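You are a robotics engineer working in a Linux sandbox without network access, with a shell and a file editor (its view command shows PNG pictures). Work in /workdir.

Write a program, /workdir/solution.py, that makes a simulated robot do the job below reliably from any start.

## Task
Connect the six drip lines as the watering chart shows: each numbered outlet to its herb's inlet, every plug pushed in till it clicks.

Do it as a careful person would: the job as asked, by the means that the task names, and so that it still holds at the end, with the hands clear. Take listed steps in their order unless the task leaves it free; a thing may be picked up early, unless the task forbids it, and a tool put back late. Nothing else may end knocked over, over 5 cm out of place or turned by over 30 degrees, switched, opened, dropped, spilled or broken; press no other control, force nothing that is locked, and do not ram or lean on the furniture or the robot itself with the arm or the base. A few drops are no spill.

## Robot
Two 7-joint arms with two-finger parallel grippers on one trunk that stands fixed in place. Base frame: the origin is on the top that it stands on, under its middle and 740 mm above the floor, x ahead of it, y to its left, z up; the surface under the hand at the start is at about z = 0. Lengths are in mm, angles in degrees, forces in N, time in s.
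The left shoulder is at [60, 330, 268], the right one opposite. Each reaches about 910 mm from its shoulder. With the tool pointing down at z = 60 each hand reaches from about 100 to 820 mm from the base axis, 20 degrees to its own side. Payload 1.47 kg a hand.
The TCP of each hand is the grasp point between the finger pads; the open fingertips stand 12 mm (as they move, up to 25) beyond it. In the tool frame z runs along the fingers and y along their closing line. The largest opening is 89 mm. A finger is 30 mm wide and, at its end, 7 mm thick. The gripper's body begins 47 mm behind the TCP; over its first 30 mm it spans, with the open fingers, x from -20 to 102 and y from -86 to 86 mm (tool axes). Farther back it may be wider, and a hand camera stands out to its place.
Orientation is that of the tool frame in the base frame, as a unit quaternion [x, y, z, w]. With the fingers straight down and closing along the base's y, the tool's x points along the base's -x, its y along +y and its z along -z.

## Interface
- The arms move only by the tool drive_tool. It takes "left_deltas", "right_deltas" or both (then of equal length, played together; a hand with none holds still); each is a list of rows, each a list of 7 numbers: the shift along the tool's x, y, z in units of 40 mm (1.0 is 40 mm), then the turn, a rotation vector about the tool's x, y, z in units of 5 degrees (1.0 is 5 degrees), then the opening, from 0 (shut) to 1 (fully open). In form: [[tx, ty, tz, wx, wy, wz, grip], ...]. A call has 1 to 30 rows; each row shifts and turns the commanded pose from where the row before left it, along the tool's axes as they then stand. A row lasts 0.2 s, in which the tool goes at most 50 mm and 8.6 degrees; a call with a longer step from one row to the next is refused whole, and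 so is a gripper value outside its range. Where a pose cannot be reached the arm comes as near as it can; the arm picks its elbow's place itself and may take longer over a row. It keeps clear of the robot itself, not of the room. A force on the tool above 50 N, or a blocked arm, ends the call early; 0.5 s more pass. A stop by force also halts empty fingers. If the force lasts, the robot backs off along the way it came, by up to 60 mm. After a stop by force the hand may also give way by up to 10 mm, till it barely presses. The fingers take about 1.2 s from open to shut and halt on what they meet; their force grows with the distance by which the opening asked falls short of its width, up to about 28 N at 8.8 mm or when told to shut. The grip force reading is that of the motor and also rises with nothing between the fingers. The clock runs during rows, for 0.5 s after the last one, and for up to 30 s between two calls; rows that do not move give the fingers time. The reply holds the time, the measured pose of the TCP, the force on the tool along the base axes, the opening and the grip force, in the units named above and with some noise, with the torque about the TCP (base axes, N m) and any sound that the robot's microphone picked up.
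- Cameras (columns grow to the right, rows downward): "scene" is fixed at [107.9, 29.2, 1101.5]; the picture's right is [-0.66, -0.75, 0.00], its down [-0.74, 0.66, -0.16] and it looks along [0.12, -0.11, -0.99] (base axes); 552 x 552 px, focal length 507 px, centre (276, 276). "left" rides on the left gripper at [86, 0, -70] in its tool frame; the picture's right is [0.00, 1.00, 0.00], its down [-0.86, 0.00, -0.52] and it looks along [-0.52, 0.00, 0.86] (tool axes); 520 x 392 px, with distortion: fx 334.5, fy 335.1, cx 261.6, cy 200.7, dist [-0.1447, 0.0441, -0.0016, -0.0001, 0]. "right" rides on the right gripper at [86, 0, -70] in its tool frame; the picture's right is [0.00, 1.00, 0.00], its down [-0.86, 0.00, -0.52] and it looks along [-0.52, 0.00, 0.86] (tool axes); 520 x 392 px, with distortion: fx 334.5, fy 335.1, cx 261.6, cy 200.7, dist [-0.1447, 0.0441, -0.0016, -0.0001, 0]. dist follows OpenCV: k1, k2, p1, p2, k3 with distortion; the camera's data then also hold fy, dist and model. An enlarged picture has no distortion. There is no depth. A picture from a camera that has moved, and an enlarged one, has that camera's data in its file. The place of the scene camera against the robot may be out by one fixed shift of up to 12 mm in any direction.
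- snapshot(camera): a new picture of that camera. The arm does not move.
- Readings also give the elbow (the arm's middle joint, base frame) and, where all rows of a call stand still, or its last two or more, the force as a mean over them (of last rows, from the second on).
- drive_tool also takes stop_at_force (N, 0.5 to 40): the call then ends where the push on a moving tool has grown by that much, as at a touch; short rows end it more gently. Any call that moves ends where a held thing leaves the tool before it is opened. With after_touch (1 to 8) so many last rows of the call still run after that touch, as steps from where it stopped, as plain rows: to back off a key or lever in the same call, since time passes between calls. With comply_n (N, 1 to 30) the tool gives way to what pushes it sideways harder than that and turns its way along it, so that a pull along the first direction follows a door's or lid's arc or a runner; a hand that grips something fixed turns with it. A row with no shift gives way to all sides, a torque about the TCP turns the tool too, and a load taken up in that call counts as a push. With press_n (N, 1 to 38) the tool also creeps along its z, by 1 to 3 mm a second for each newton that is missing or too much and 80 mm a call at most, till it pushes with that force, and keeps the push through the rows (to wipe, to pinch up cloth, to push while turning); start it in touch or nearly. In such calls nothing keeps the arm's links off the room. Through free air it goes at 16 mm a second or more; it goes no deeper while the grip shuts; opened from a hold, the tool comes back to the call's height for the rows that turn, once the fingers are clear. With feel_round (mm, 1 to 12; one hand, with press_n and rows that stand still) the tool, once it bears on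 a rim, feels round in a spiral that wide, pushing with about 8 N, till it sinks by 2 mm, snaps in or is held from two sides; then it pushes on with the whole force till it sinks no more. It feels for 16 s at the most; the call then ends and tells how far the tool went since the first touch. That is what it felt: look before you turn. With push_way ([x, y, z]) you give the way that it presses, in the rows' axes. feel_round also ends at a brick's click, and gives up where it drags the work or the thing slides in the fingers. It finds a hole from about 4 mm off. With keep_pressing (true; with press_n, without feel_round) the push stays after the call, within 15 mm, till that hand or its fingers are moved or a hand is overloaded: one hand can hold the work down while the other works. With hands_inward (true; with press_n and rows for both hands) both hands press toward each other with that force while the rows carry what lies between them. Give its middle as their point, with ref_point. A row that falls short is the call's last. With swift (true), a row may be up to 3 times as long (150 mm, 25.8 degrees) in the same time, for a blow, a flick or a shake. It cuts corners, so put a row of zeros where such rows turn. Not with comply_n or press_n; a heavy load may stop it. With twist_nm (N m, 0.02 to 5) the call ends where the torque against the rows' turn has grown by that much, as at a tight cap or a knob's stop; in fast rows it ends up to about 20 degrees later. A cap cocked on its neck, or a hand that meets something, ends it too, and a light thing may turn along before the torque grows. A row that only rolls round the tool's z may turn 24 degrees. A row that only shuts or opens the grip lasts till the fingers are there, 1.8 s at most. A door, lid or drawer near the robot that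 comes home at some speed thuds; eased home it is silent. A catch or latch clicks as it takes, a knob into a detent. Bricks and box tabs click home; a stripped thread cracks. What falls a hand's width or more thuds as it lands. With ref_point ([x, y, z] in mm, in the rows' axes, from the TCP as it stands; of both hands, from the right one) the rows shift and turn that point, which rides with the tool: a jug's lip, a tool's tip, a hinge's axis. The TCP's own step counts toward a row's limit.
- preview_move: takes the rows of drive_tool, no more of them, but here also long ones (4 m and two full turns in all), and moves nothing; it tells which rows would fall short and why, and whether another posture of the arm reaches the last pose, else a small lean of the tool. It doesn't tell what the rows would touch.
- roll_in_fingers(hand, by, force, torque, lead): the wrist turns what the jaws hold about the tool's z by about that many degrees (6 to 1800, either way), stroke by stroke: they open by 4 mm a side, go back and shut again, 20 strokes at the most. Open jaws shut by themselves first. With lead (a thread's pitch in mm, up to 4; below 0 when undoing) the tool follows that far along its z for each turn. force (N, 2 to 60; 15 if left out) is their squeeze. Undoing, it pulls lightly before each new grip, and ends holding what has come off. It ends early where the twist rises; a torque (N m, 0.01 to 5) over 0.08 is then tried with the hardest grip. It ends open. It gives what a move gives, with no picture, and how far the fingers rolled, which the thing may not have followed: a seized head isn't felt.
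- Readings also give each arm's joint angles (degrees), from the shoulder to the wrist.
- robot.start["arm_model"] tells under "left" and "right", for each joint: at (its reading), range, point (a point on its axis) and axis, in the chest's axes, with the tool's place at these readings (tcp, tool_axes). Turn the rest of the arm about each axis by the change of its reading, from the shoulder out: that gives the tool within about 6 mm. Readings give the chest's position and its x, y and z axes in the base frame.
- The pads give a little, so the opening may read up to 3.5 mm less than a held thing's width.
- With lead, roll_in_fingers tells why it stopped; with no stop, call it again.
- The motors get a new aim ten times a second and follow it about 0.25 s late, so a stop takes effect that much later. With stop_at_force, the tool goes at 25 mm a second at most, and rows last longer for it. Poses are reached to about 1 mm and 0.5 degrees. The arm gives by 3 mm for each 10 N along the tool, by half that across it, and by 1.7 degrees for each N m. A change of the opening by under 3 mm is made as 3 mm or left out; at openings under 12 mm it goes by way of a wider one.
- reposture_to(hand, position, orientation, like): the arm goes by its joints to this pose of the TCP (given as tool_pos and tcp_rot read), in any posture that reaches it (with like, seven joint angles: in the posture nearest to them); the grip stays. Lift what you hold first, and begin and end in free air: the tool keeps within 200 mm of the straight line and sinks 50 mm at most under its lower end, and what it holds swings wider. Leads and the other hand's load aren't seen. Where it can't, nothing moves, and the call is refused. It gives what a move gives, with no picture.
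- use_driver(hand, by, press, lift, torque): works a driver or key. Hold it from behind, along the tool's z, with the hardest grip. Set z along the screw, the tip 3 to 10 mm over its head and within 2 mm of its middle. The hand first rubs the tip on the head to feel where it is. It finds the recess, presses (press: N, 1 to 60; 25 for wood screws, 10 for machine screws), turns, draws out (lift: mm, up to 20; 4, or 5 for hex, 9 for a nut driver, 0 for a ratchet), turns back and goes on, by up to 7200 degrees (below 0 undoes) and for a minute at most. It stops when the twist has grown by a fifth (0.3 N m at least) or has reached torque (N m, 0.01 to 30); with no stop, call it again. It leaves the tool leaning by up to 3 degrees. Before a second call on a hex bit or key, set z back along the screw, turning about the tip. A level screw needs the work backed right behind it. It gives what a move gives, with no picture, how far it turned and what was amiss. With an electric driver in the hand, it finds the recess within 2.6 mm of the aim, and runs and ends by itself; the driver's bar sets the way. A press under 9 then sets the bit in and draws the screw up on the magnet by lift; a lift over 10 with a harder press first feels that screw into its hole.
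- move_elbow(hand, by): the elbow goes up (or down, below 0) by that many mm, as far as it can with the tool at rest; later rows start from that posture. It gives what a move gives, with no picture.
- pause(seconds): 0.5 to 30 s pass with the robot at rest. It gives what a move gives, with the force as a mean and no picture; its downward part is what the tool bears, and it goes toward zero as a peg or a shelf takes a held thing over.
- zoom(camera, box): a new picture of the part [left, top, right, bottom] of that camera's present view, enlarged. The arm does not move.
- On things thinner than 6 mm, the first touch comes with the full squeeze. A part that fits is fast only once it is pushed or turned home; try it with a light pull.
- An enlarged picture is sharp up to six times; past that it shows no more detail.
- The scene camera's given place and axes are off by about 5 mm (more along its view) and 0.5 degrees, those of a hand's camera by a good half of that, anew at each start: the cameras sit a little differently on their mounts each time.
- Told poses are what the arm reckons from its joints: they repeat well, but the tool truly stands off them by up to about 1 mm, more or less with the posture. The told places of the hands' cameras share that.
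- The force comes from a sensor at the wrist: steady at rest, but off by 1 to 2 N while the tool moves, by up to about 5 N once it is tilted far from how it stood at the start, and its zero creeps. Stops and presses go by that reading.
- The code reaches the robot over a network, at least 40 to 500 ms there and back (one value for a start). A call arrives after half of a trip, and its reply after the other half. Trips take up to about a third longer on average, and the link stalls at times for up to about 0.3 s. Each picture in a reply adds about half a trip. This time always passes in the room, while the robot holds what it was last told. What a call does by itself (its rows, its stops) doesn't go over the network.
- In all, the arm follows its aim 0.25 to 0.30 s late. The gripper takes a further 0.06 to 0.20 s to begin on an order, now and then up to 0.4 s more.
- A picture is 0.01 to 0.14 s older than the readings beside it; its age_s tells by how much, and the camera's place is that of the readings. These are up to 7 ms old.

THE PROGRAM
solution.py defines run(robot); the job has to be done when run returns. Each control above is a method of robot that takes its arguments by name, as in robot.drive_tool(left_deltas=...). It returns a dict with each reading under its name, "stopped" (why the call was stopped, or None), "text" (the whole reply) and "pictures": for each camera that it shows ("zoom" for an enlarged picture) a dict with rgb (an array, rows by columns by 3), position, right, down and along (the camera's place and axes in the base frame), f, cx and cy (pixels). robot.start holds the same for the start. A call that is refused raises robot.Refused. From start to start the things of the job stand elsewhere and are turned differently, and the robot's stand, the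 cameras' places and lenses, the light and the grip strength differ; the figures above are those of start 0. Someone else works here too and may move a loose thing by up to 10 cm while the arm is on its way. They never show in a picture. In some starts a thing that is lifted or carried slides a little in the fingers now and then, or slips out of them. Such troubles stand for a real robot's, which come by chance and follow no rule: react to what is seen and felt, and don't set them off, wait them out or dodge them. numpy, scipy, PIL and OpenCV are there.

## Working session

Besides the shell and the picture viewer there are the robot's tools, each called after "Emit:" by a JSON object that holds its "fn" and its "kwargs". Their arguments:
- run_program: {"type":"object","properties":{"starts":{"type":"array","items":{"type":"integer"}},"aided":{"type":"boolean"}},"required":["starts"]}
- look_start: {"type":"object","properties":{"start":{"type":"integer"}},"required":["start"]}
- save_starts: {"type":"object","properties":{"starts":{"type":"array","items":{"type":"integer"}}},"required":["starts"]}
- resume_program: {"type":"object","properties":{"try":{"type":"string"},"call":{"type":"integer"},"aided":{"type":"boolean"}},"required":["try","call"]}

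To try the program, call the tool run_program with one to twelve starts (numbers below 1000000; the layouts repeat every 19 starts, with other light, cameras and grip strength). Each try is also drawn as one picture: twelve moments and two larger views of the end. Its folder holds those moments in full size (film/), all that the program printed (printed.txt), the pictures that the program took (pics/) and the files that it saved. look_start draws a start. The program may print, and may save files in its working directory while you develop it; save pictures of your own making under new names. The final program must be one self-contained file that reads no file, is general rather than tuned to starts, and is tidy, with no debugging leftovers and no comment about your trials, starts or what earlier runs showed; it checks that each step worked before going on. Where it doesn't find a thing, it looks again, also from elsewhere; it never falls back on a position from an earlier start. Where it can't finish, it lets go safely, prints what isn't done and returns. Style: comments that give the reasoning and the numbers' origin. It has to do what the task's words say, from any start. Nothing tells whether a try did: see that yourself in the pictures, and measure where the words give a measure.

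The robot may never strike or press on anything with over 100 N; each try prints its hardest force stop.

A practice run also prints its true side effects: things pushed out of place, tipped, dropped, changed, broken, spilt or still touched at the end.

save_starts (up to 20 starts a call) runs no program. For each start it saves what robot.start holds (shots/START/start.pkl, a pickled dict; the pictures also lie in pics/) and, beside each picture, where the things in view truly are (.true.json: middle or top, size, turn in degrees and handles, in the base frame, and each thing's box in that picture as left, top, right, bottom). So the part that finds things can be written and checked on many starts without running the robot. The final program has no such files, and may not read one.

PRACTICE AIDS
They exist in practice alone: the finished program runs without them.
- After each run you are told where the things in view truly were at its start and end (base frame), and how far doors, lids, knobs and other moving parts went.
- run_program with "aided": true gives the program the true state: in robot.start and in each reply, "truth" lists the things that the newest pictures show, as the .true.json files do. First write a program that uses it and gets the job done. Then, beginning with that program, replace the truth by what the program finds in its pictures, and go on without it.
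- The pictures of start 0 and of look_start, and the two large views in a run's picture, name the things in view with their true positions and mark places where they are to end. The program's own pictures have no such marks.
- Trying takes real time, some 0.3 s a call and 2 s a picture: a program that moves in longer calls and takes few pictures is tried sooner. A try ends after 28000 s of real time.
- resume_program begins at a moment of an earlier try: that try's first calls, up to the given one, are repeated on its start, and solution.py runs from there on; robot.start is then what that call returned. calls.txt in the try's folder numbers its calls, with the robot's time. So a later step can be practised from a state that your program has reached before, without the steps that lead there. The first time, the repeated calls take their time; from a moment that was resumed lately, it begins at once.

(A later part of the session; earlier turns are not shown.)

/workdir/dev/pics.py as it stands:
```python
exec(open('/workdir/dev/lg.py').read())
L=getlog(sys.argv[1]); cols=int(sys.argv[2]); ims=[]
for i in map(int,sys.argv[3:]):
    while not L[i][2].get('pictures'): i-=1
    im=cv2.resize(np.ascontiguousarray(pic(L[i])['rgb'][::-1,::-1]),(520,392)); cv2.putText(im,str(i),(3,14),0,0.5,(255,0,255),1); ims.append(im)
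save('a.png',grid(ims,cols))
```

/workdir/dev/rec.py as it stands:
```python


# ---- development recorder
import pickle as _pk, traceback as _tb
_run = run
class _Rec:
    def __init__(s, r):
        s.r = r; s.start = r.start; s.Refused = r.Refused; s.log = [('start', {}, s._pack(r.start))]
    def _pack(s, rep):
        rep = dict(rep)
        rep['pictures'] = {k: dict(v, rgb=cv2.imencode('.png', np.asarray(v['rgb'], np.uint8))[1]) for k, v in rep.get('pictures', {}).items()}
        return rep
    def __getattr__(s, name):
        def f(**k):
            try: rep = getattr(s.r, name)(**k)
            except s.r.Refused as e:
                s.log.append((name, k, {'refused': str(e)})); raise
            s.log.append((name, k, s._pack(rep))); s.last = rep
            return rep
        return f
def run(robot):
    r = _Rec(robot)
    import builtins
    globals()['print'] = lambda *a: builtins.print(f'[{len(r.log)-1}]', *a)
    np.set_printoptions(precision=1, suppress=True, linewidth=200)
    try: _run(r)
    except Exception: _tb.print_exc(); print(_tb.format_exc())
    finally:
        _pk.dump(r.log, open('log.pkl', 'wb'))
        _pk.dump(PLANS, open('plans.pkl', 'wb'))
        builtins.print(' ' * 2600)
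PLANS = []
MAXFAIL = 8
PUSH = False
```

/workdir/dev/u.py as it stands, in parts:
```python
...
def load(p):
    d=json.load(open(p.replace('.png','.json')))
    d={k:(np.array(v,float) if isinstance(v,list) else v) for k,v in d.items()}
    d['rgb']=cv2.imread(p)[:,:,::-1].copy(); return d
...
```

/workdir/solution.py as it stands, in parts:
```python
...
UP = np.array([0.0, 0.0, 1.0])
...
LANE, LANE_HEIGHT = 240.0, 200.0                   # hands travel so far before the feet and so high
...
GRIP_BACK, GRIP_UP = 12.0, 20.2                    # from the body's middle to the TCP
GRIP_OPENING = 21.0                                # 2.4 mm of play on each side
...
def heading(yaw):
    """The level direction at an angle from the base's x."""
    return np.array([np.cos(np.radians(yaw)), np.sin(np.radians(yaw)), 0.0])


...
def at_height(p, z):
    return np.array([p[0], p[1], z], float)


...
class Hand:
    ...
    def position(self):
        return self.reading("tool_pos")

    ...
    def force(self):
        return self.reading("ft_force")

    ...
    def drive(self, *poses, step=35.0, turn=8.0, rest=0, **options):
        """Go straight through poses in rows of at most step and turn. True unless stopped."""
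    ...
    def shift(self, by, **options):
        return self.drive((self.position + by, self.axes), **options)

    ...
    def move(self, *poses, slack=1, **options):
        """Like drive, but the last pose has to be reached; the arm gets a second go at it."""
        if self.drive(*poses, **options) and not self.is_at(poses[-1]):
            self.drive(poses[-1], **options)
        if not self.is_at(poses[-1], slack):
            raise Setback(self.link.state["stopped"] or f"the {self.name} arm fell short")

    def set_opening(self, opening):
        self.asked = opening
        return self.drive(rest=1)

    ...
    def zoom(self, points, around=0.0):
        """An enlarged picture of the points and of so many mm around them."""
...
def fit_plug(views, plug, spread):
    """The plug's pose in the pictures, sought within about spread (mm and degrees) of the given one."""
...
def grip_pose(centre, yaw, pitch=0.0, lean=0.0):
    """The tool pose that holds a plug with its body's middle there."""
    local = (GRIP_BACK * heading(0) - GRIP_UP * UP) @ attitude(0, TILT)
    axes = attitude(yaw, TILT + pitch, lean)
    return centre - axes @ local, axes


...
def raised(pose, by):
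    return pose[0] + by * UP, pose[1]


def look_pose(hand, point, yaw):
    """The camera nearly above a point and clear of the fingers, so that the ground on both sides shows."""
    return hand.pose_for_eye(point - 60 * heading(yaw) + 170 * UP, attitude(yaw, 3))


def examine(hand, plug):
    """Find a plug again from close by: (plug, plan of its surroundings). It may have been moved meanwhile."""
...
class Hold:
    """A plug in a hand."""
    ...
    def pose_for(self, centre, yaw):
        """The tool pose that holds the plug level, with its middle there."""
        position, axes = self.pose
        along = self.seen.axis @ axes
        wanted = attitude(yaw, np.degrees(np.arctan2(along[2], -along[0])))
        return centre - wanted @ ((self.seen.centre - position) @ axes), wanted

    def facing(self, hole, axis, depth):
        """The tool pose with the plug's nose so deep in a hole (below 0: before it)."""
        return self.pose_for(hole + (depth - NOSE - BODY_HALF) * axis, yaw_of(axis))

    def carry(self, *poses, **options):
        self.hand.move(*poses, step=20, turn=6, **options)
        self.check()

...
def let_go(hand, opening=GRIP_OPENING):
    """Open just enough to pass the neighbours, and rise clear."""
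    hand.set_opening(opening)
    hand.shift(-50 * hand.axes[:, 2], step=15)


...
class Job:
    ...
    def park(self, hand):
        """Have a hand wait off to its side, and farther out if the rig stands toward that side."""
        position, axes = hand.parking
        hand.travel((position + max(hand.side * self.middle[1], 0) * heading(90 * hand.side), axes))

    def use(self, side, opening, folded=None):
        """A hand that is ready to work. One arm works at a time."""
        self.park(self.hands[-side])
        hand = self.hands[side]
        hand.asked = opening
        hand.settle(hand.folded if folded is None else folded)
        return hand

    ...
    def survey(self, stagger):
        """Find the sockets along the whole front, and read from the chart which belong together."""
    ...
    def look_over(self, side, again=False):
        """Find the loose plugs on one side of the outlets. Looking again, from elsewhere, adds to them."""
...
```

View /workdir/pics/a.png

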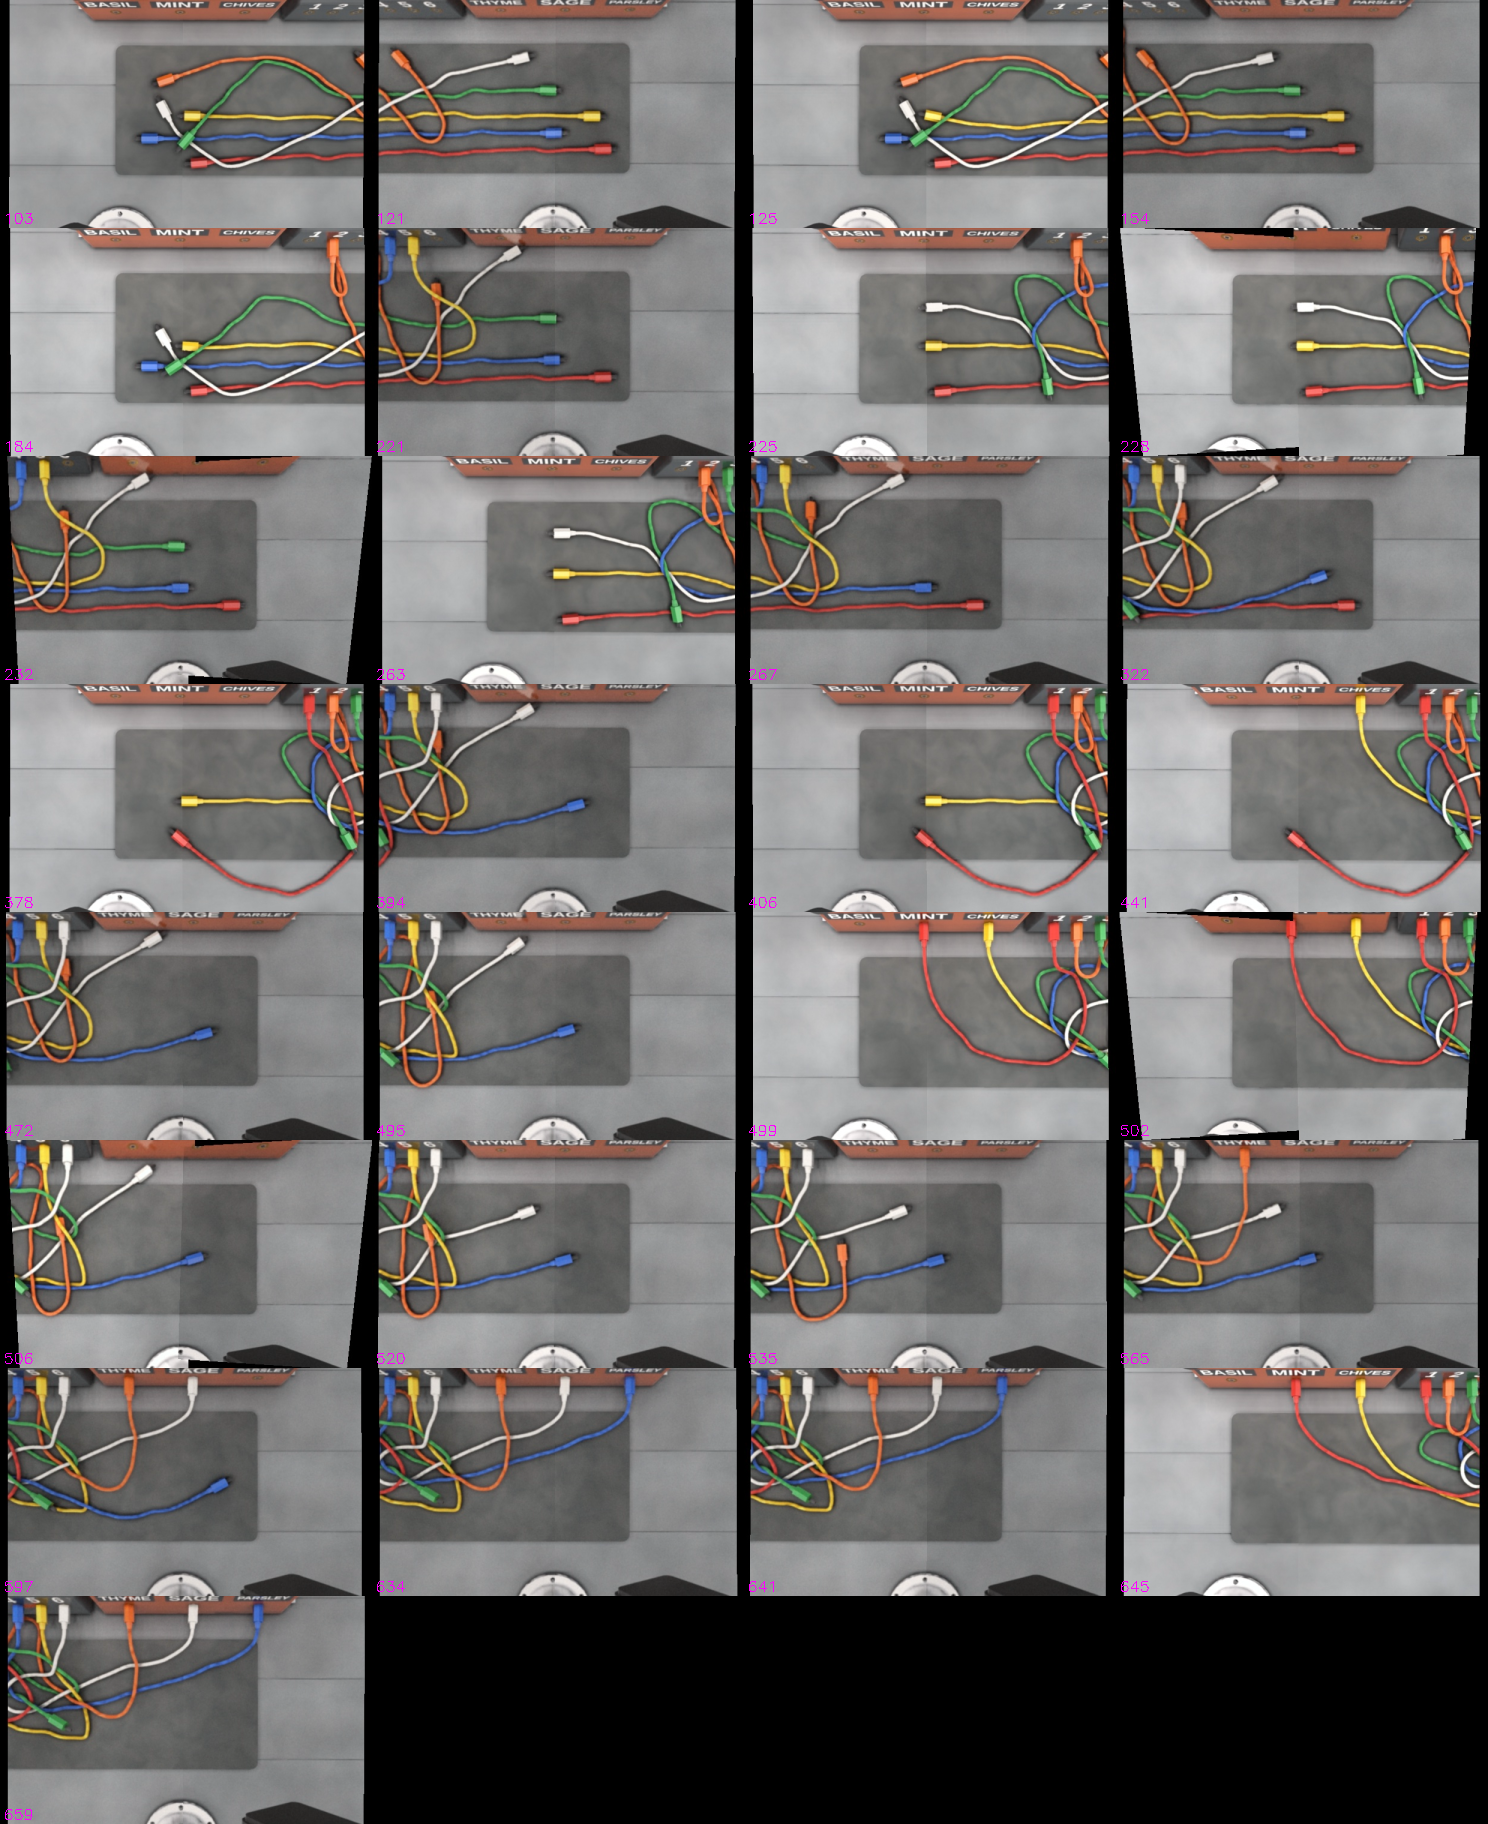

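```bash
cd /workdir && python3 - <<'EOF'
import pickle
L=pickle.load(open('runs/017_start6/log.pkl','rb'))
for i in (63,93):
    print(L[i][0], [t for t in L[i][2].get('truth',[]) if 'plug' in str(t)][:2])
EOF
cat > dev/t_grip.py <<'EOF'

def _run(robot):
    global TILT, GRIP_UP
    job = Job(robot)
    for hand in job.hands.values():
        x, y, z = hand.position
        hand.move((np.array([x, y, max(z, 300)]), hand.axes), (np.array([min(x, hand.foot[0] + LANE + 40), y, 320]), hand.axes))
    job.survey(0)
    job.look_over(-1)
    plug0 = [p for p in job.loose[-1] if p.colour == 'orange'][0]
    hand = job.use(-1, GRIP_OPENING, False)
    def true(p):
        hand.zoom(p, 30)
        t = [np.array(t['middle']) for t in robot.last['truth'] if t['name'] == 'orange plug']
        t = min(t, key=lambda q: np.linalg.norm(q - p)) if t else np.full(3, np.nan)
        return (t - hand.position) @ hand.axes
    V = [(10, .8), (10, 0), (10, -2.5), (7, 0), (7, -2.5), (7, -4.5), (0, .8), (0, 0), (0, -2.5)]
    rng = np.random.default_rng(int(abs(plug0.centre[1])))
    plug = plug0
    for k in rng.permutation(len(V)):
        TILT, extra = V[k]
        try:
            hand.asked = GRIP_OPENING
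            hand.move(look_pose(hand, plug.centre, plug.yaw), slack=5)
            plug, plan = examine(hand, plug)
            hand.move(raised(grip_pose(plug.centre, plug.yaw), 32))
            plug = fit_plug([plan.view, hand.zoom(plug.centre, 28)], plug, [2, 2, 3, 3, 5, 12])
            grip = grip_pose(plug.centre, plug.yaw)
            hand.move(raised(grip, 18), step=10)
            for _ in range(2):
                hand.drive(raised(grip, -5), step=2.5, stop_at_force=4)
                if hand.position[2] - grip[0][2] < 2: break
            z0 = hand.position[2]
            if extra: hand.shift(extra * UP)
            z1, f1 = hand.position[2], hand.force[2]
            hand.set_opening(0)
            z2, f2, o2, st = hand.position[2], hand.force[2], hand.opening, hand.link.state['stopped']
            home = hand.pose
            hold = Hold(hand, plug)
            line = 'RES tilt %d extra %.1f touch %.1f then %.1f (%.0f N) shut %.1f (%.0f N) op %.1f' % (TILT, extra, z0, z1, f1, z2, f2, o2)
            if st: print('STOPPED', st)
            try:
                hold.carry(raised(hand.pose, 50))
                line += ' lifted %.1f' % hand.opening
                spot = (job.sockets[10].centre + job.sockets[11].centre) / 2
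                hold.carry(hold.pose_for(at_height(spot - [80, 0, 0], 62), 0))
                hold.carry(hold.facing(spot, heading(0), -10))
                line += ' %.1f in hand %s' % (hand.opening, true(hold.plug.centre))
                if TILT:
                    rest = hand.force
                    hand.drive(hold.facing(spot, heading(0), 5), step=2, stop_at_force=8)
                    x0 = hand.position[0]; fs = []
                    for _ in range(12):
                        hand.shift(3 * heading(0), step=2)
                        fs.append('%.1f:%.0f' % (hand.position[0] - x0, rest[0] - hand.force[0]))
                        if hand.position[0] - x0 > 2.5 or rest[0] - hand.force[0] > 38: break
                    line += ' push ' + ' '.join(fs[-4:])
                    hand.shift(-15 * heading(0))
                hold.carry(hold.pose_for(at_height(spot - [80, 0, 0], 62), 0))
                hold.carry(raised(home, 50), raised(home, 3))
            finally:
                print(line)
        except Setback as e:
            print('RES failed', e)
        let_go(hand)
    job.park(hand)
EOF
cat src/*.py dev/rec.py dev/t_grip.py > solution.py
```

```text
zoom [{'name': 'red plug', 'centre': [205.0, 312.0, 9.0], 'size': [14.0, 16.0, 48.0], 'yaw': -90.0, 'tilt': 90, 'foot_top_z': [2.0, 16.0]}, {'name': 'red plug', 'centre': [205.0, -302.0, 9.0], 'size': [14.0, 16.0, 48.0], 'yaw': -45.0, 'tilt': 90, 'foot_top_z': [2.0, 16.0]}]
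zoom [{'name': 'red plug', 'centre': [205.0, 312.0, 9.0], 'size': [14.0, 16.0, 48.0], 'yaw': -106.0, 'tilt': 90, 'foot_top_z': [2.0, 16.0]}, {'name': 'red plug', 'centre': [205.0, -302.0, 9.0], 'size': [14.0, 16.0, 48.0], 'yaw': -49.0, 'tilt': 90, 'foot_top_z': [2.0, 16.0]}]
```

```bash
cd /workdir && sed -i "s/t\['middle'\]/t['centre']/" dev/t_grip.py && cat src/*.py dev/rec.py dev/t_grip.py > solution.py
```

```text
(no output)
```

Emit:
{"fn": "run_program", "kwargs": {"starts": [1,4,6,8], "aided": true}}

```text
start 1: the program ran to its end; ended at 311 s after 216 calls; force stops 0; side effects: none; picture: runs/018_start1/film.png
truly, at the start (base frame, mm): red drip line middle [224.0, -111.0, 5.0]; red plug middle [213.0, 195.0, 9.0], turned -105.0 degrees; red plug middle [236.0, -418.0, 9.0], turned -56.0 degrees; blue drip line middle [224.0, -26.0, 6.0]; blue plug middle [237.0, 281.0, 9.0], turned -126.0 degrees; blue plug middle [217.0, -332.0, 9.0], turned -143.0 degrees; yellow drip line middle [267.0, -101.0, 5.0]; yellow plug middle [265.0, 206.0, 9.0], turned -41.0 degrees; yellow plug middle [270.0, -408.0, 9.0], turned -125.0 degrees; green drip line middle [303.0, -13.0, 5.0]; green plug middle [307.0, 293.0, 9.0], turned -55.0 degrees; green plug middle [255.0, -313.0, 9.0], turned -112.0 degrees; orange drip line middle [324.0, -109.0, 5.0]; orange plug middle [328.0, 198.0, 9.0], turned -42.0 degrees; orange plug middle [317.0, -416.0, 9.0], turned -97.0 degrees; white drip line middle [370.0, -26.0, 5.0]
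truly, at the end (base frame, mm): red drip line middle [224.0, -111.0, 5.0]; red plug middle [213.0, 195.0, 9.0], turned -107.0 degrees; red plug middle [236.0, -418.0, 9.0], turned -67.0 degrees; blue drip line middle [224.0, -26.0, 6.0]; blue plug middle [237.0, 281.0, 9.0], turned -125.0 degrees; blue plug middle [217.0, -332.0, 9.0], turned -143.0 degrees; yellow drip line middle [267.0, -101.0, 5.0]; yellow plug middle [265.0, 206.0, 9.0], turned -44.0 degrees; yellow plug middle [270.0, -408.0, 9.0], turned 104.0 degrees; green drip line middle [298.0, -12.0, 6.0]; green plug middle [307.0, 294.0, 9.0], turned -71.0 degrees; green plug middle [242.0, -311.0, 10.0], turned -94.0 degrees; orange drip line middle [297.0, -154.0, 8.0]; orange plug middle [329.0, 149.0, 9.0], turned -86.0 degrees; orange plug middle [305.0, -446.0, 10.0], turned -60.0 degrees; white drip line middle [370.0, -26.0, 5.0]

start 4: the program ran to its end; ended at 289 s after 217 calls; force stops 0; side effects: none; picture: runs/018_start4/film.png
truly, at the start (base frame, mm): red drip line middle [216.0, -59.0, 5.0]; red plug middle [205.0, 247.0, 9.0], turned -96.0 degrees; red plug middle [227.0, -366.0, 9.0], turned -44.0 degrees; blue drip line middle [231.0, 23.0, 5.0]; blue plug middle [223.0, 330.0, 9.0], turned -132.0 degrees; blue plug middle [239.0, -284.0, 9.0], turned -96.0 degrees; yellow drip line middle [268.0, -1.0, 5.0]; yellow plug middle [265.0, 306.0, 9.0], turned -40.0 degrees; yellow plug middle [271.0, -309.0, 9.0], turned -113.0 degrees; green drip line middle [304.0, 25.0, 5.0]; green plug middle [304.0, 332.0, 9.0], turned -70.0 degrees; green plug middle [304.0, -282.0, 9.0], turned -65.0 degrees; orange drip line middle [328.0, -39.0, 5.0];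 orange plug middle [325.0, 268.0, 9.0], turned -40.0 degrees; orange plug middle [331.0, -346.0, 9.0], turned -113.0 degrees; white drip line middle [367.0, -1.0, 5.0]
truly, at the end (base frame, mm): red drip line middle [216.0, -59.0, 5.0]; red plug middle [205.0, 247.0, 9.0], turned -103.0 degrees; red plug middle [227.0, -366.0, 9.0], turned -85.0 degrees; blue drip line middle [231.0, 23.0, 5.0]; blue plug middle [223.0, 330.0, 9.0], turned -131.0 degrees; blue plug middle [233.0, -284.0, 9.0], turned -2.0 degrees; yellow drip line middle [264.0, -1.0, 7.0]; yellow plug middle [257.0, 306.0, 9.0], turned 1.0 degrees; yellow plug middle [247.0, -307.0, 9.0], turned 176.0 degrees; green drip line middle [304.0, 25.0, 5.0]; green plug middle [304.0, 332.0, 9.0], turned -73.0 degrees; green plug middle [304.0, -282.0, 9.0], turned -66.0 degrees; orange drip line middle [285.0, -94.0, 10.0]; orange plug middle [335.0, 201.0, 9.0], turned -9.0 degrees; orange plug middle [338.0, -345.0, 10.0], turned -48.0 degrees; white drip line middle [367.0, -1.0, 5.0]

start 6: the program ran to its end; ended at 324 s after 227 calls; force stops 0; side effects: none; picture: runs/018_start6/film.png
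truly, at the start (base frame, mm): red drip line middle [205.0, 5.0, 5.0]; red plug middle [205.0, 312.0, 9.0], turned -113.0 degrees; red plug middle [205.0, -302.0, 9.0], turned -46.0 degrees; blue drip line middle [228.0, 92.0, 5.0]; blue plug middle [236.0, 399.0, 9.0], turned -141.0 degrees; blue plug middle [220.0, -215.0, 9.0], turned -97.0 degrees; yellow drip line middle [266.0, -12.0, 5.0]; yellow plug middle [279.0, 295.0, 9.0], turned -43.0 degrees; yellow plug middle [254.0, -319.0, 9.0], turned -112.0 degrees; green drip line middle [301.0, 66.0, 5.0]; green plug middle [306.0, 373.0, 9.0], turned -77.0 degrees; green plug middle [296.0, -241.0, 9.0], turned -79.0 degrees; orange drip line middle [330.0, -5.0, 5.0]; orange plug middle [321.0, 302.0, 9.0], turned -39.0 degrees; orange plug middle [340.0, -312.0, 9.0], turned -108.0 degrees; white drip line middle [359.0, 62.0, 5.0]
truly, at the end (base frame, mm): red drip line middle [205.0, 5.0, 5.0]; red plug middle [205.0, 312.0, 9.0], turned -113.0 degrees; red plug middle [205.0, -302.0, 9.0], turned -46.0 degrees; blue drip line middle [228.0, 92.0, 5.0]; blue plug middle [236.0, 399.0, 9.0], turned -141.0 degrees; blue plug middle [220.0, -215.0, 9.0], turned -97.0 degrees; yellow drip line middle [266.0, -12.0, 5.0]; yellow plug middle [279.0, 295.0, 9.0], turned -49.0 degrees; yellow plug middle [254.0, -319.0, 9.0], turned -93.0 degrees; green drip line middle [300.0, 66.0, 5.0]; green plug middle [306.0, 373.0, 9.0], turned -70.0 degrees; green plug middle [295.0, -241.0, 9.0], turned -81.0 degrees; orange drip line middle [292.0, -41.0, 8.0]; orange plug middle [337.0, 260.0, 9.0], turned 152.0 degrees; orange plug middle [335.0, -323.0, 9.0], turned -108.0 degrees; white drip line middle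 [359.0, 62.0, 5.0]

start 8: the program ran to its end; ended at 43 s after 24 calls; force stops 0; side effects: none; picture: runs/018_start8/film.png
truly, at the start (base frame, mm): red drip line middle [213.0, -107.0, 5.0]; red plug middle [206.0, 200.0, 9.0], turned -104.0 degrees; red plug middle [219.0, -414.0, 9.0], turned -44.0 degrees; blue drip line middle [243.0, -25.0, 5.0]; blue plug middle [240.0, 282.0, 9.0], turned -136.0 degrees; blue plug middle [246.0, -333.0, 9.0], turned -100.0 degrees; yellow drip line middle [276.0, -93.0, 5.0]; yellow plug middle [278.0, 215.0, 9.0], turned -44.0 degrees; yellow plug middle [273.0, -400.0, 9.0], turned -112.0 degrees; green drip line middle [318.0, -14.0, 5.0]; green plug middle [319.0, 293.0, 9.0], turned -77.0 degrees; green plug middle [317.0, -321.0, 9.0], turned -78.0 degrees; orange drip line middle [332.0, -85.0, 5.0]; orange plug middle [334.0, 222.0, 9.0], turned -41.0 degrees; orange plug middle [330.0, -392.0, 9.0], turned -110.0 degrees; white drip line middle [370.0, -25.0, 5.0]
truly, at the end (base frame, mm): red drip line middle [213.0, -107.0, 5.0]; red plug middle [219.0, -414.0, 9.0], turned -44.0 degrees; blue drip line middle [243.0, -25.0, 5.0]; blue plug middle [246.0, -333.0, 9.0], turned -100.0 degrees; yellow drip line middle [276.0, -93.0, 5.0]; yellow plug middle [273.0, -400.0, 9.0], turned -112.0 degrees; green drip line middle [318.0, -14.0, 5.0]; green plug middle [319.0, 293.0, 9.0], turned -77.0 degrees; green plug middle [317.0, -321.0, 9.0], turned -78.0 degrees; orange drip line middle [332.0, -85.0, 5.0]; orange plug middle [334.0, 222.0, 9.0], turned -41.0 degrees; orange plug middle [330.0, -392.0, 9.0], turned -110.0 degrees; white drip line middle [370.0, -25.0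, 5.0]; white plug middle [370.0, 282.0, 9.0], turned -70.0 degrees; white plug middle [370.0, -332.0, 9.0], turned -65.0 degrees
```

```bash
cd /workdir; for s in 1 4 6 8; do grep -E "RES|STOPPED|Error" runs/018_start$s/printed.txt | sed "s/^\[[0-9]*\]//; s/$/ s$s/"; done | sort | cut -c1-220
```

```text
 RES tilt 0 extra -2.5 touch 27.1 then 27.0 (7 N) shut 27.0 (7 N) op 15.6 lifted 15.6 15.6 in hand [-11.5  -0.1  17.5] s6
 RES tilt 0 extra -2.5 touch 27.1 then 27.0 (8 N) shut 27.2 (8 N) op 15.5 lifted 15.5 15.5 in hand [-11.1  -0.   16.8] s1
 RES tilt 0 extra -2.5 touch 27.5 then 27.4 (6 N) shut 27.6 (8 N) op 15.5 lifted 15.5 15.8 in hand [-11.    0.4  16.8] s4
 RES tilt 0 extra 0.0 touch 27.1 then 27.1 (1 N) shut 27.2 (1 N) op 15.6 lifted 15.6 16.1 in hand [-13.6  -0.3  18.7] s6
 RES tilt 0 extra 0.0 touch 27.2 then 27.2 (1 N) shut 27.3 (1 N) op 15.5 lifted 15.5 15.9 in hand [-11.5  -0.2  16.7] s1
 RES tilt 0 extra 0.0 touch 27.8 then 27.8 (1 N) shut 27.9 (0 N) op 15.8 lifted 15.8 15.8 in hand [-13.    0.8  18.7] s4
 RES tilt 0 extra 0.8 touch 27.3 then 28.1 (0 N) shut 28.1 (1 N) op 15.6 lifted 15.6 15.6 in hand [-12.7   0.3  17.1] s6
 RES tilt 0 extra 0.8 touch 27.3 then 28.2 (0 N) shut 28.2 (0 N) op 15.9 lifted 15.9 15.9 in hand [-12.6   0.3  19. ] s1
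 RES tilt 0 extra 0.8 touch 27.5 then 28.7 (-0 N) shut 28.6 (-0 N) op 15.8 lifted 15.8 15.8 in hand [-11.6   0.9  19.6] s4
 RES tilt 10 extra -2.5 touch 29.4 then 29.2 (12 N) shut 30.3 (9 N) op 14.0 lifted 13.6 14.0 in hand [-8.2  0.4 22.7] push 0.8:26 1.6:32 2.4:34 3.6:35 s6
 RES tilt 10 extra -2.5 touch 29.5 then 29.5 (7 N) shut 29.5 (10 N) op 15.9 lifted 14.1 14.1 in hand [-8.   0.4 22.6] push 0.3:19 1.0:25 1.7:28 3.8:29 s1
 RES tilt 10 extra -2.5 touch 29.6 then 29.6 (7 N) shut 29.6 (10 N) op 15.8 lifted 15.8 15.8 in hand [-7.   0.4 21.4] push 0.6:24 1.8:25 2.5:27 4.5:29 s4
 RES tilt 10 extra 0.0 touch 29.3 then 29.3 (1 N) shut 29.5 (1 N) op 16.1 lifted 16.1 16.1 in hand [-9.4 -0.4 21.9] push 0.8:22 1.3:26 2.3:27 3.4:30 s6
 RES tilt 10 extra 0.0 touch 29.7 then 29.7 (1 N) shut 29.8 (1 N) op 15.9 lifted 15.9 15.9 in hand [-9.1 -0.4 20.7] push 0.1:21 0.6:28 1.9:28 3.7:30 s1
 RES tilt 10 extra 0.0 touch 30.0 then 30.0 (1 N) shut 30.3 (1 N) op 15.8 lifted 15.8 15.8 in hand [-8.8  0.5 20.8] push 0.4:18 0.6:23 1.4:27 2.6:29 s4
 RES tilt 10 extra 0.8 touch 29.3 then 30.2 (0 N) shut 30.2 (0 N) op 15.9 lifted 15.9 15.9 in hand [-8.4 -0.4 21.3] push -0.1:21 0.6:27 1.5:31 3.2:31 s1
 RES tilt 10 extra 0.8 touch 29.3 then 30.3 (0 N) shut 30.3 (0 N) op 16.1 lifted 16.1 16.1 in hand [-9.6  0.1 23.1] push 0.6:19 0.9:22 2.2:25 2.8:30 s6
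 RES tilt 10 extra 0.8 touch 29.8 then 30.6 (0 N) shut 30.5 (0 N) op 15.8 lifted 15.8 15.8 in hand [-8.1  0.7 25.8] push 0.6:18 0.8:23 1.6:27 2.7:29 s4
 RES tilt 7 extra -2.5 touch 28.9 then 28.8 (7 N) shut 28.8 (10 N) op 16.1 lifted 16.1 16.1 in hand [-11.3   0.   20.1] push 0.8:22 1.3:26 2.3:28 3.4:30 s6
 RES tilt 7 extra -2.5 touch 29.1 then 29.0 (8 N) shut 29.0 (9 N) op 15.9 lifted 15.9 15.9 in hand [-9.3 -0.3 19.3] push 0.3:24 0.9:27 2.4:29 4.9:31 s1
 RES tilt 7 extra -2.5 touch 29.1 then 29.1 (6 N) shut 29.1 (10 N) op 15.8 lifted 15.8 15.8 in hand [-10.3   1.3  20.8] push 0.6:19 0.9:23 1.7:26 3.1:28 s4
 RES tilt 7 extra -4.5 touch 28.8 then 28.7 (14 N) shut 28.6 (13 N) op 16.1 lifted 16.1 16.1 in hand [-11.    0.   19.2] push 0.3:22 0.9:25 2.2:27 4.0:29 s6
 RES tilt 7 extra -4.5 touch 29.2 then 28.9 (15 N) shut 28.8 (14 N) op 15.9 lifted 15.9 15.9 in hand [-9.8  0.1 19.8] push 0.3:23 1.0:27 2.3:29 4.3:31 s1
 RES tilt 7 extra -4.5 touch 29.4 then 29.2 (12 N) shut 29.0 (13 N) op 15.8 lifted 15.8 15.8 in hand [-9.6  1.1 20.5] push 0.3:20 1.2:24 1.9:26 3.9:28 s4
 RES tilt 7 extra 0.0 touch 28.7 then 28.7 (1 N) shut 28.9 (1 N) op 16.1 lifted 16.1 16.1 in hand [-10.5   0.4  20.7] push 0.6:23 1.2:26 2.2:28 3.6:30 s6
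 RES tilt 7 extra 0.0 touch 29.1 then 29.1 (0 N) shut 29.1 (0 N) op 15.8 lifted 15.8 15.8 in hand [-10.2   0.8  21.4] push 0.7:20 1.0:23 2.1:26 3.8:25 s4
 RES tilt 7 extra 0.0 touch 29.1 then 29.1 (1 N) shut 29.3 (1 N) op 15.9 lifted 15.9 15.9 in hand [-9.  -0.3 21.2] push 0.4:19 0.6:23 2.0:28 3.1:30 s1
```

```bash
cd /workdir && cut -c1-250 runs/018_start8/printed.txt | head -30; head -12 runs/017_start8/printed.txt | cut -c1-250; for s in 1 4 6; do grep -m1 RES runs/018_start$s/printed.txt; done; grep -h "Looking again" runs/017*/printed.txt
```

```text
[13] mount [ 3.1 -3.4 -0.9]
[22] mount [-4.1 -2.1  4.4]
[22] ring strengths [0.33000001311302185, 0.3199999928474426, 0.3100000023841858, 0.3100000023841858, 0.3100000023841858, 0.28999999165534973, 0.1599999964237213, 0.12999999523162842, 0.11999999731779099, 0.11999999731779099, 0.10999999940395355, 0.0
[24] likeness [0.98, 0.98, 0.96, 0.97, 0.96, 0.97] next [0.45, 0.59, 0.63, 0.33, 0.72, 0.75] [0 1 2 3 4 5]
Traceback (most recent call last):
  File "solution.py", line 1407, in run
    try: _run(r)
         ~~~~^^^
  File "solution.py", line 1423, in _run
    job.survey(0)
    ~~~~~~~~~~^^^
  File "solution.py", line 1113, in survey
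    pair_sockets(sockets, read_chart(hand.snapshot(), self.middle + [95, 0, 55]), views)
    ~~~~~~~~~~~~^^^^^^^^^^^^^^^^^^^^^^^^^^^^^^^^^^^^^^^^^^^^^^^^^^^^^^^^^^^^^^^^^^^^^^^^
  File "solution.py", line 639, in pair_sockets
    raise Setback("six outlets and six inlets were not found")
<run_path>.Setback: six outlets and six inlets were not found
[24] Traceback (most recent call last):
  File "solution.py", line 1407, in run
    try: _run(r)
         ~~~~^^^
  File "solution.py", line 1423, in _run
    job.survey(0)
    ~~~~~~~~~~^^^
  File "solution.py", line 1113, in survey
    pair_sockets(sockets, read_chart(hand.snapshot(), self.middle + [95, 0, 55]), views)
    ~~~~~~~~~~~~^^^^^^^^^^^^^^^^^^^^^^^^^^^^^^^^^^^^^^^^^^^^^^^^^^^^^^^^^^^^^^^^^^^^^^^^
  File "solution.py", line 639, in pair_sockets
    raise Setback("six outlets and six inlets were not found")
<run_path>.Setback: six outlets and six inlets were not found
[13] mount [ 3.2 -3.4 -1. ]
[22] mount [-4.1 -2.1  4.5]
[22] ring strengths [0.33000001311302185, 0.3199999928474426, 0.3100000023841858, 0.3100000023841858, 0.3100000023841858, 0.3100000023841858, 0.1599999964237213, 0.12999999523162842, 0.11999999731779099, 0.11999999731779099, 0.11999999731779099, 0.10
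[24] likeness [0.97, 0.98, 0.99, 0.98, 0.97, 0.95] next [0.43, 0.61, 0.63, 0.38, 0.73, 0.76] [0 1 2 3 4 5]
[24] likeness [0.97, 0.91, 0.95, 0.75, 0.91, 0.89] next [0.04, 0.13, 0.44, 0.13, 0.09, 0.52] [1 3 0 5 2 4]
[24] inlet 1 from the left [438.7 329.9  42.8] 0.2 outlet 3 from the left
[24] inlet 2 from the left [439.2 230.   42.3] 0.2 outlet 1 from the left
[24] inlet 3 from the left [439.5 129.9  41.8] 0.2 outlet 5 from the left
[24] outlet 1 from the left [439.8  29.6  41.6] -0.2 inlet 2 from the left
[24] outlet 2 from the left [440.   -6.4  41.3] -0.2 inlet 4 from the left
[24] outlet 3 from the left [439.1 -42.1  42.1] -0.2 inlet 1 from the left
[24] outlet 4 from the left [439.3 -78.2  41.9] -0.2 inlet 6 from the left
[49] RES tilt 10 extra -2.5 touch 29.5 then 29.5 (7 N) shut 29.5 (10 N) op 15.9 lifted 14.1 14.1 in hand [-8.   0.4 22.6] push 0.3:19 1.0:25 1.7:28 3.8:29
[41] RES tilt 0 extra 0.0 touch 27.8 then 27.8 (1 N) shut 27.9 (0 N) op 15.8 lifted 15.8 15.8 in hand [-13.    0.8  18.7]
[41] RES tilt 0 extra 0.0 touch 27.1 then 27.1 (1 N) shut 27.2 (1 N) op 15.6 lifted 15.6 16.1 in hand [-13.6  -0.3  18.7]
```

```bash
cd /workdir && python3 - <<'EOF'
import glob,re
for f in sorted(glob.glob('runs/01[678]*/printed.txt')):
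    for l in open(f):
        if 'strengths' in l: print(f[5:16],[round(float(x),2) for x in re.findall(r'\d\.\d+',l)])
EOF
python3 dev/pics.py 018_start8 3 7 9 11 13 16 18 20 22 24
```

```text
016_start0/ [0.37, 0.37, 0.37, 0.36, 0.36, 0.35, 0.15, 0.15, 0.14, 0.13, 0.12, 0.12, 0.03]
016_start6/ [0.38, 0.37, 0.37, 0.37, 0.36, 0.36, 0.21, 0.18, 0.16, 0.16, 0.14, 0.14, 0.03]
017_start0/ [0.39, 0.37, 0.36, 0.36, 0.36, 0.35, 0.17, 0.15, 0.14, 0.14, 0.13, 0.13, 0.02]
017_start1/ [0.38, 0.38, 0.36, 0.35, 0.33, 0.33, 0.17, 0.16, 0.16, 0.14, 0.14, 0.14, 0.03]
017_start2/ [0.37, 0.36, 0.36, 0.36, 0.35, 0.35, 0.19, 0.18, 0.16, 0.14, 0.13, 0.13, 0.02]
017_start4/ [0.38, 0.37, 0.37, 0.36, 0.35, 0.35, 0.19, 0.16, 0.16, 0.15, 0.12, 0.12, 0.03]
017_start6/ [0.4, 0.38, 0.37, 0.36, 0.36, 0.36, 0.2, 0.18, 0.17, 0.16, 0.15, 0.15, 0.04]
017_start8/ [0.33, 0.32, 0.31, 0.31, 0.31, 0.31, 0.16, 0.13, 0.12, 0.12, 0.12, 0.1, 0.04]
018_start1/ [0.38, 0.38, 0.37, 0.34, 0.34, 0.34, 0.17, 0.16, 0.16, 0.15, 0.15, 0.15, 0.04]
018_start4/ [0.38, 0.38, 0.38, 0.37, 0.36, 0.36, 0.19, 0.16, 0.15, 0.15, 0.14, 0.12, 0.03]
018_start6/ [0.4, 0.38, 0.38, 0.38, 0.38, 0.37, 0.21, 0.18, 0.17, 0.16, 0.16, 0.15, 0.03]
018_start8/ [0.33, 0.32, 0.31, 0.31, 0.31, 0.29, 0.16, 0.13, 0.12, 0.12, 0.11, 0.09, 0.04]
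```

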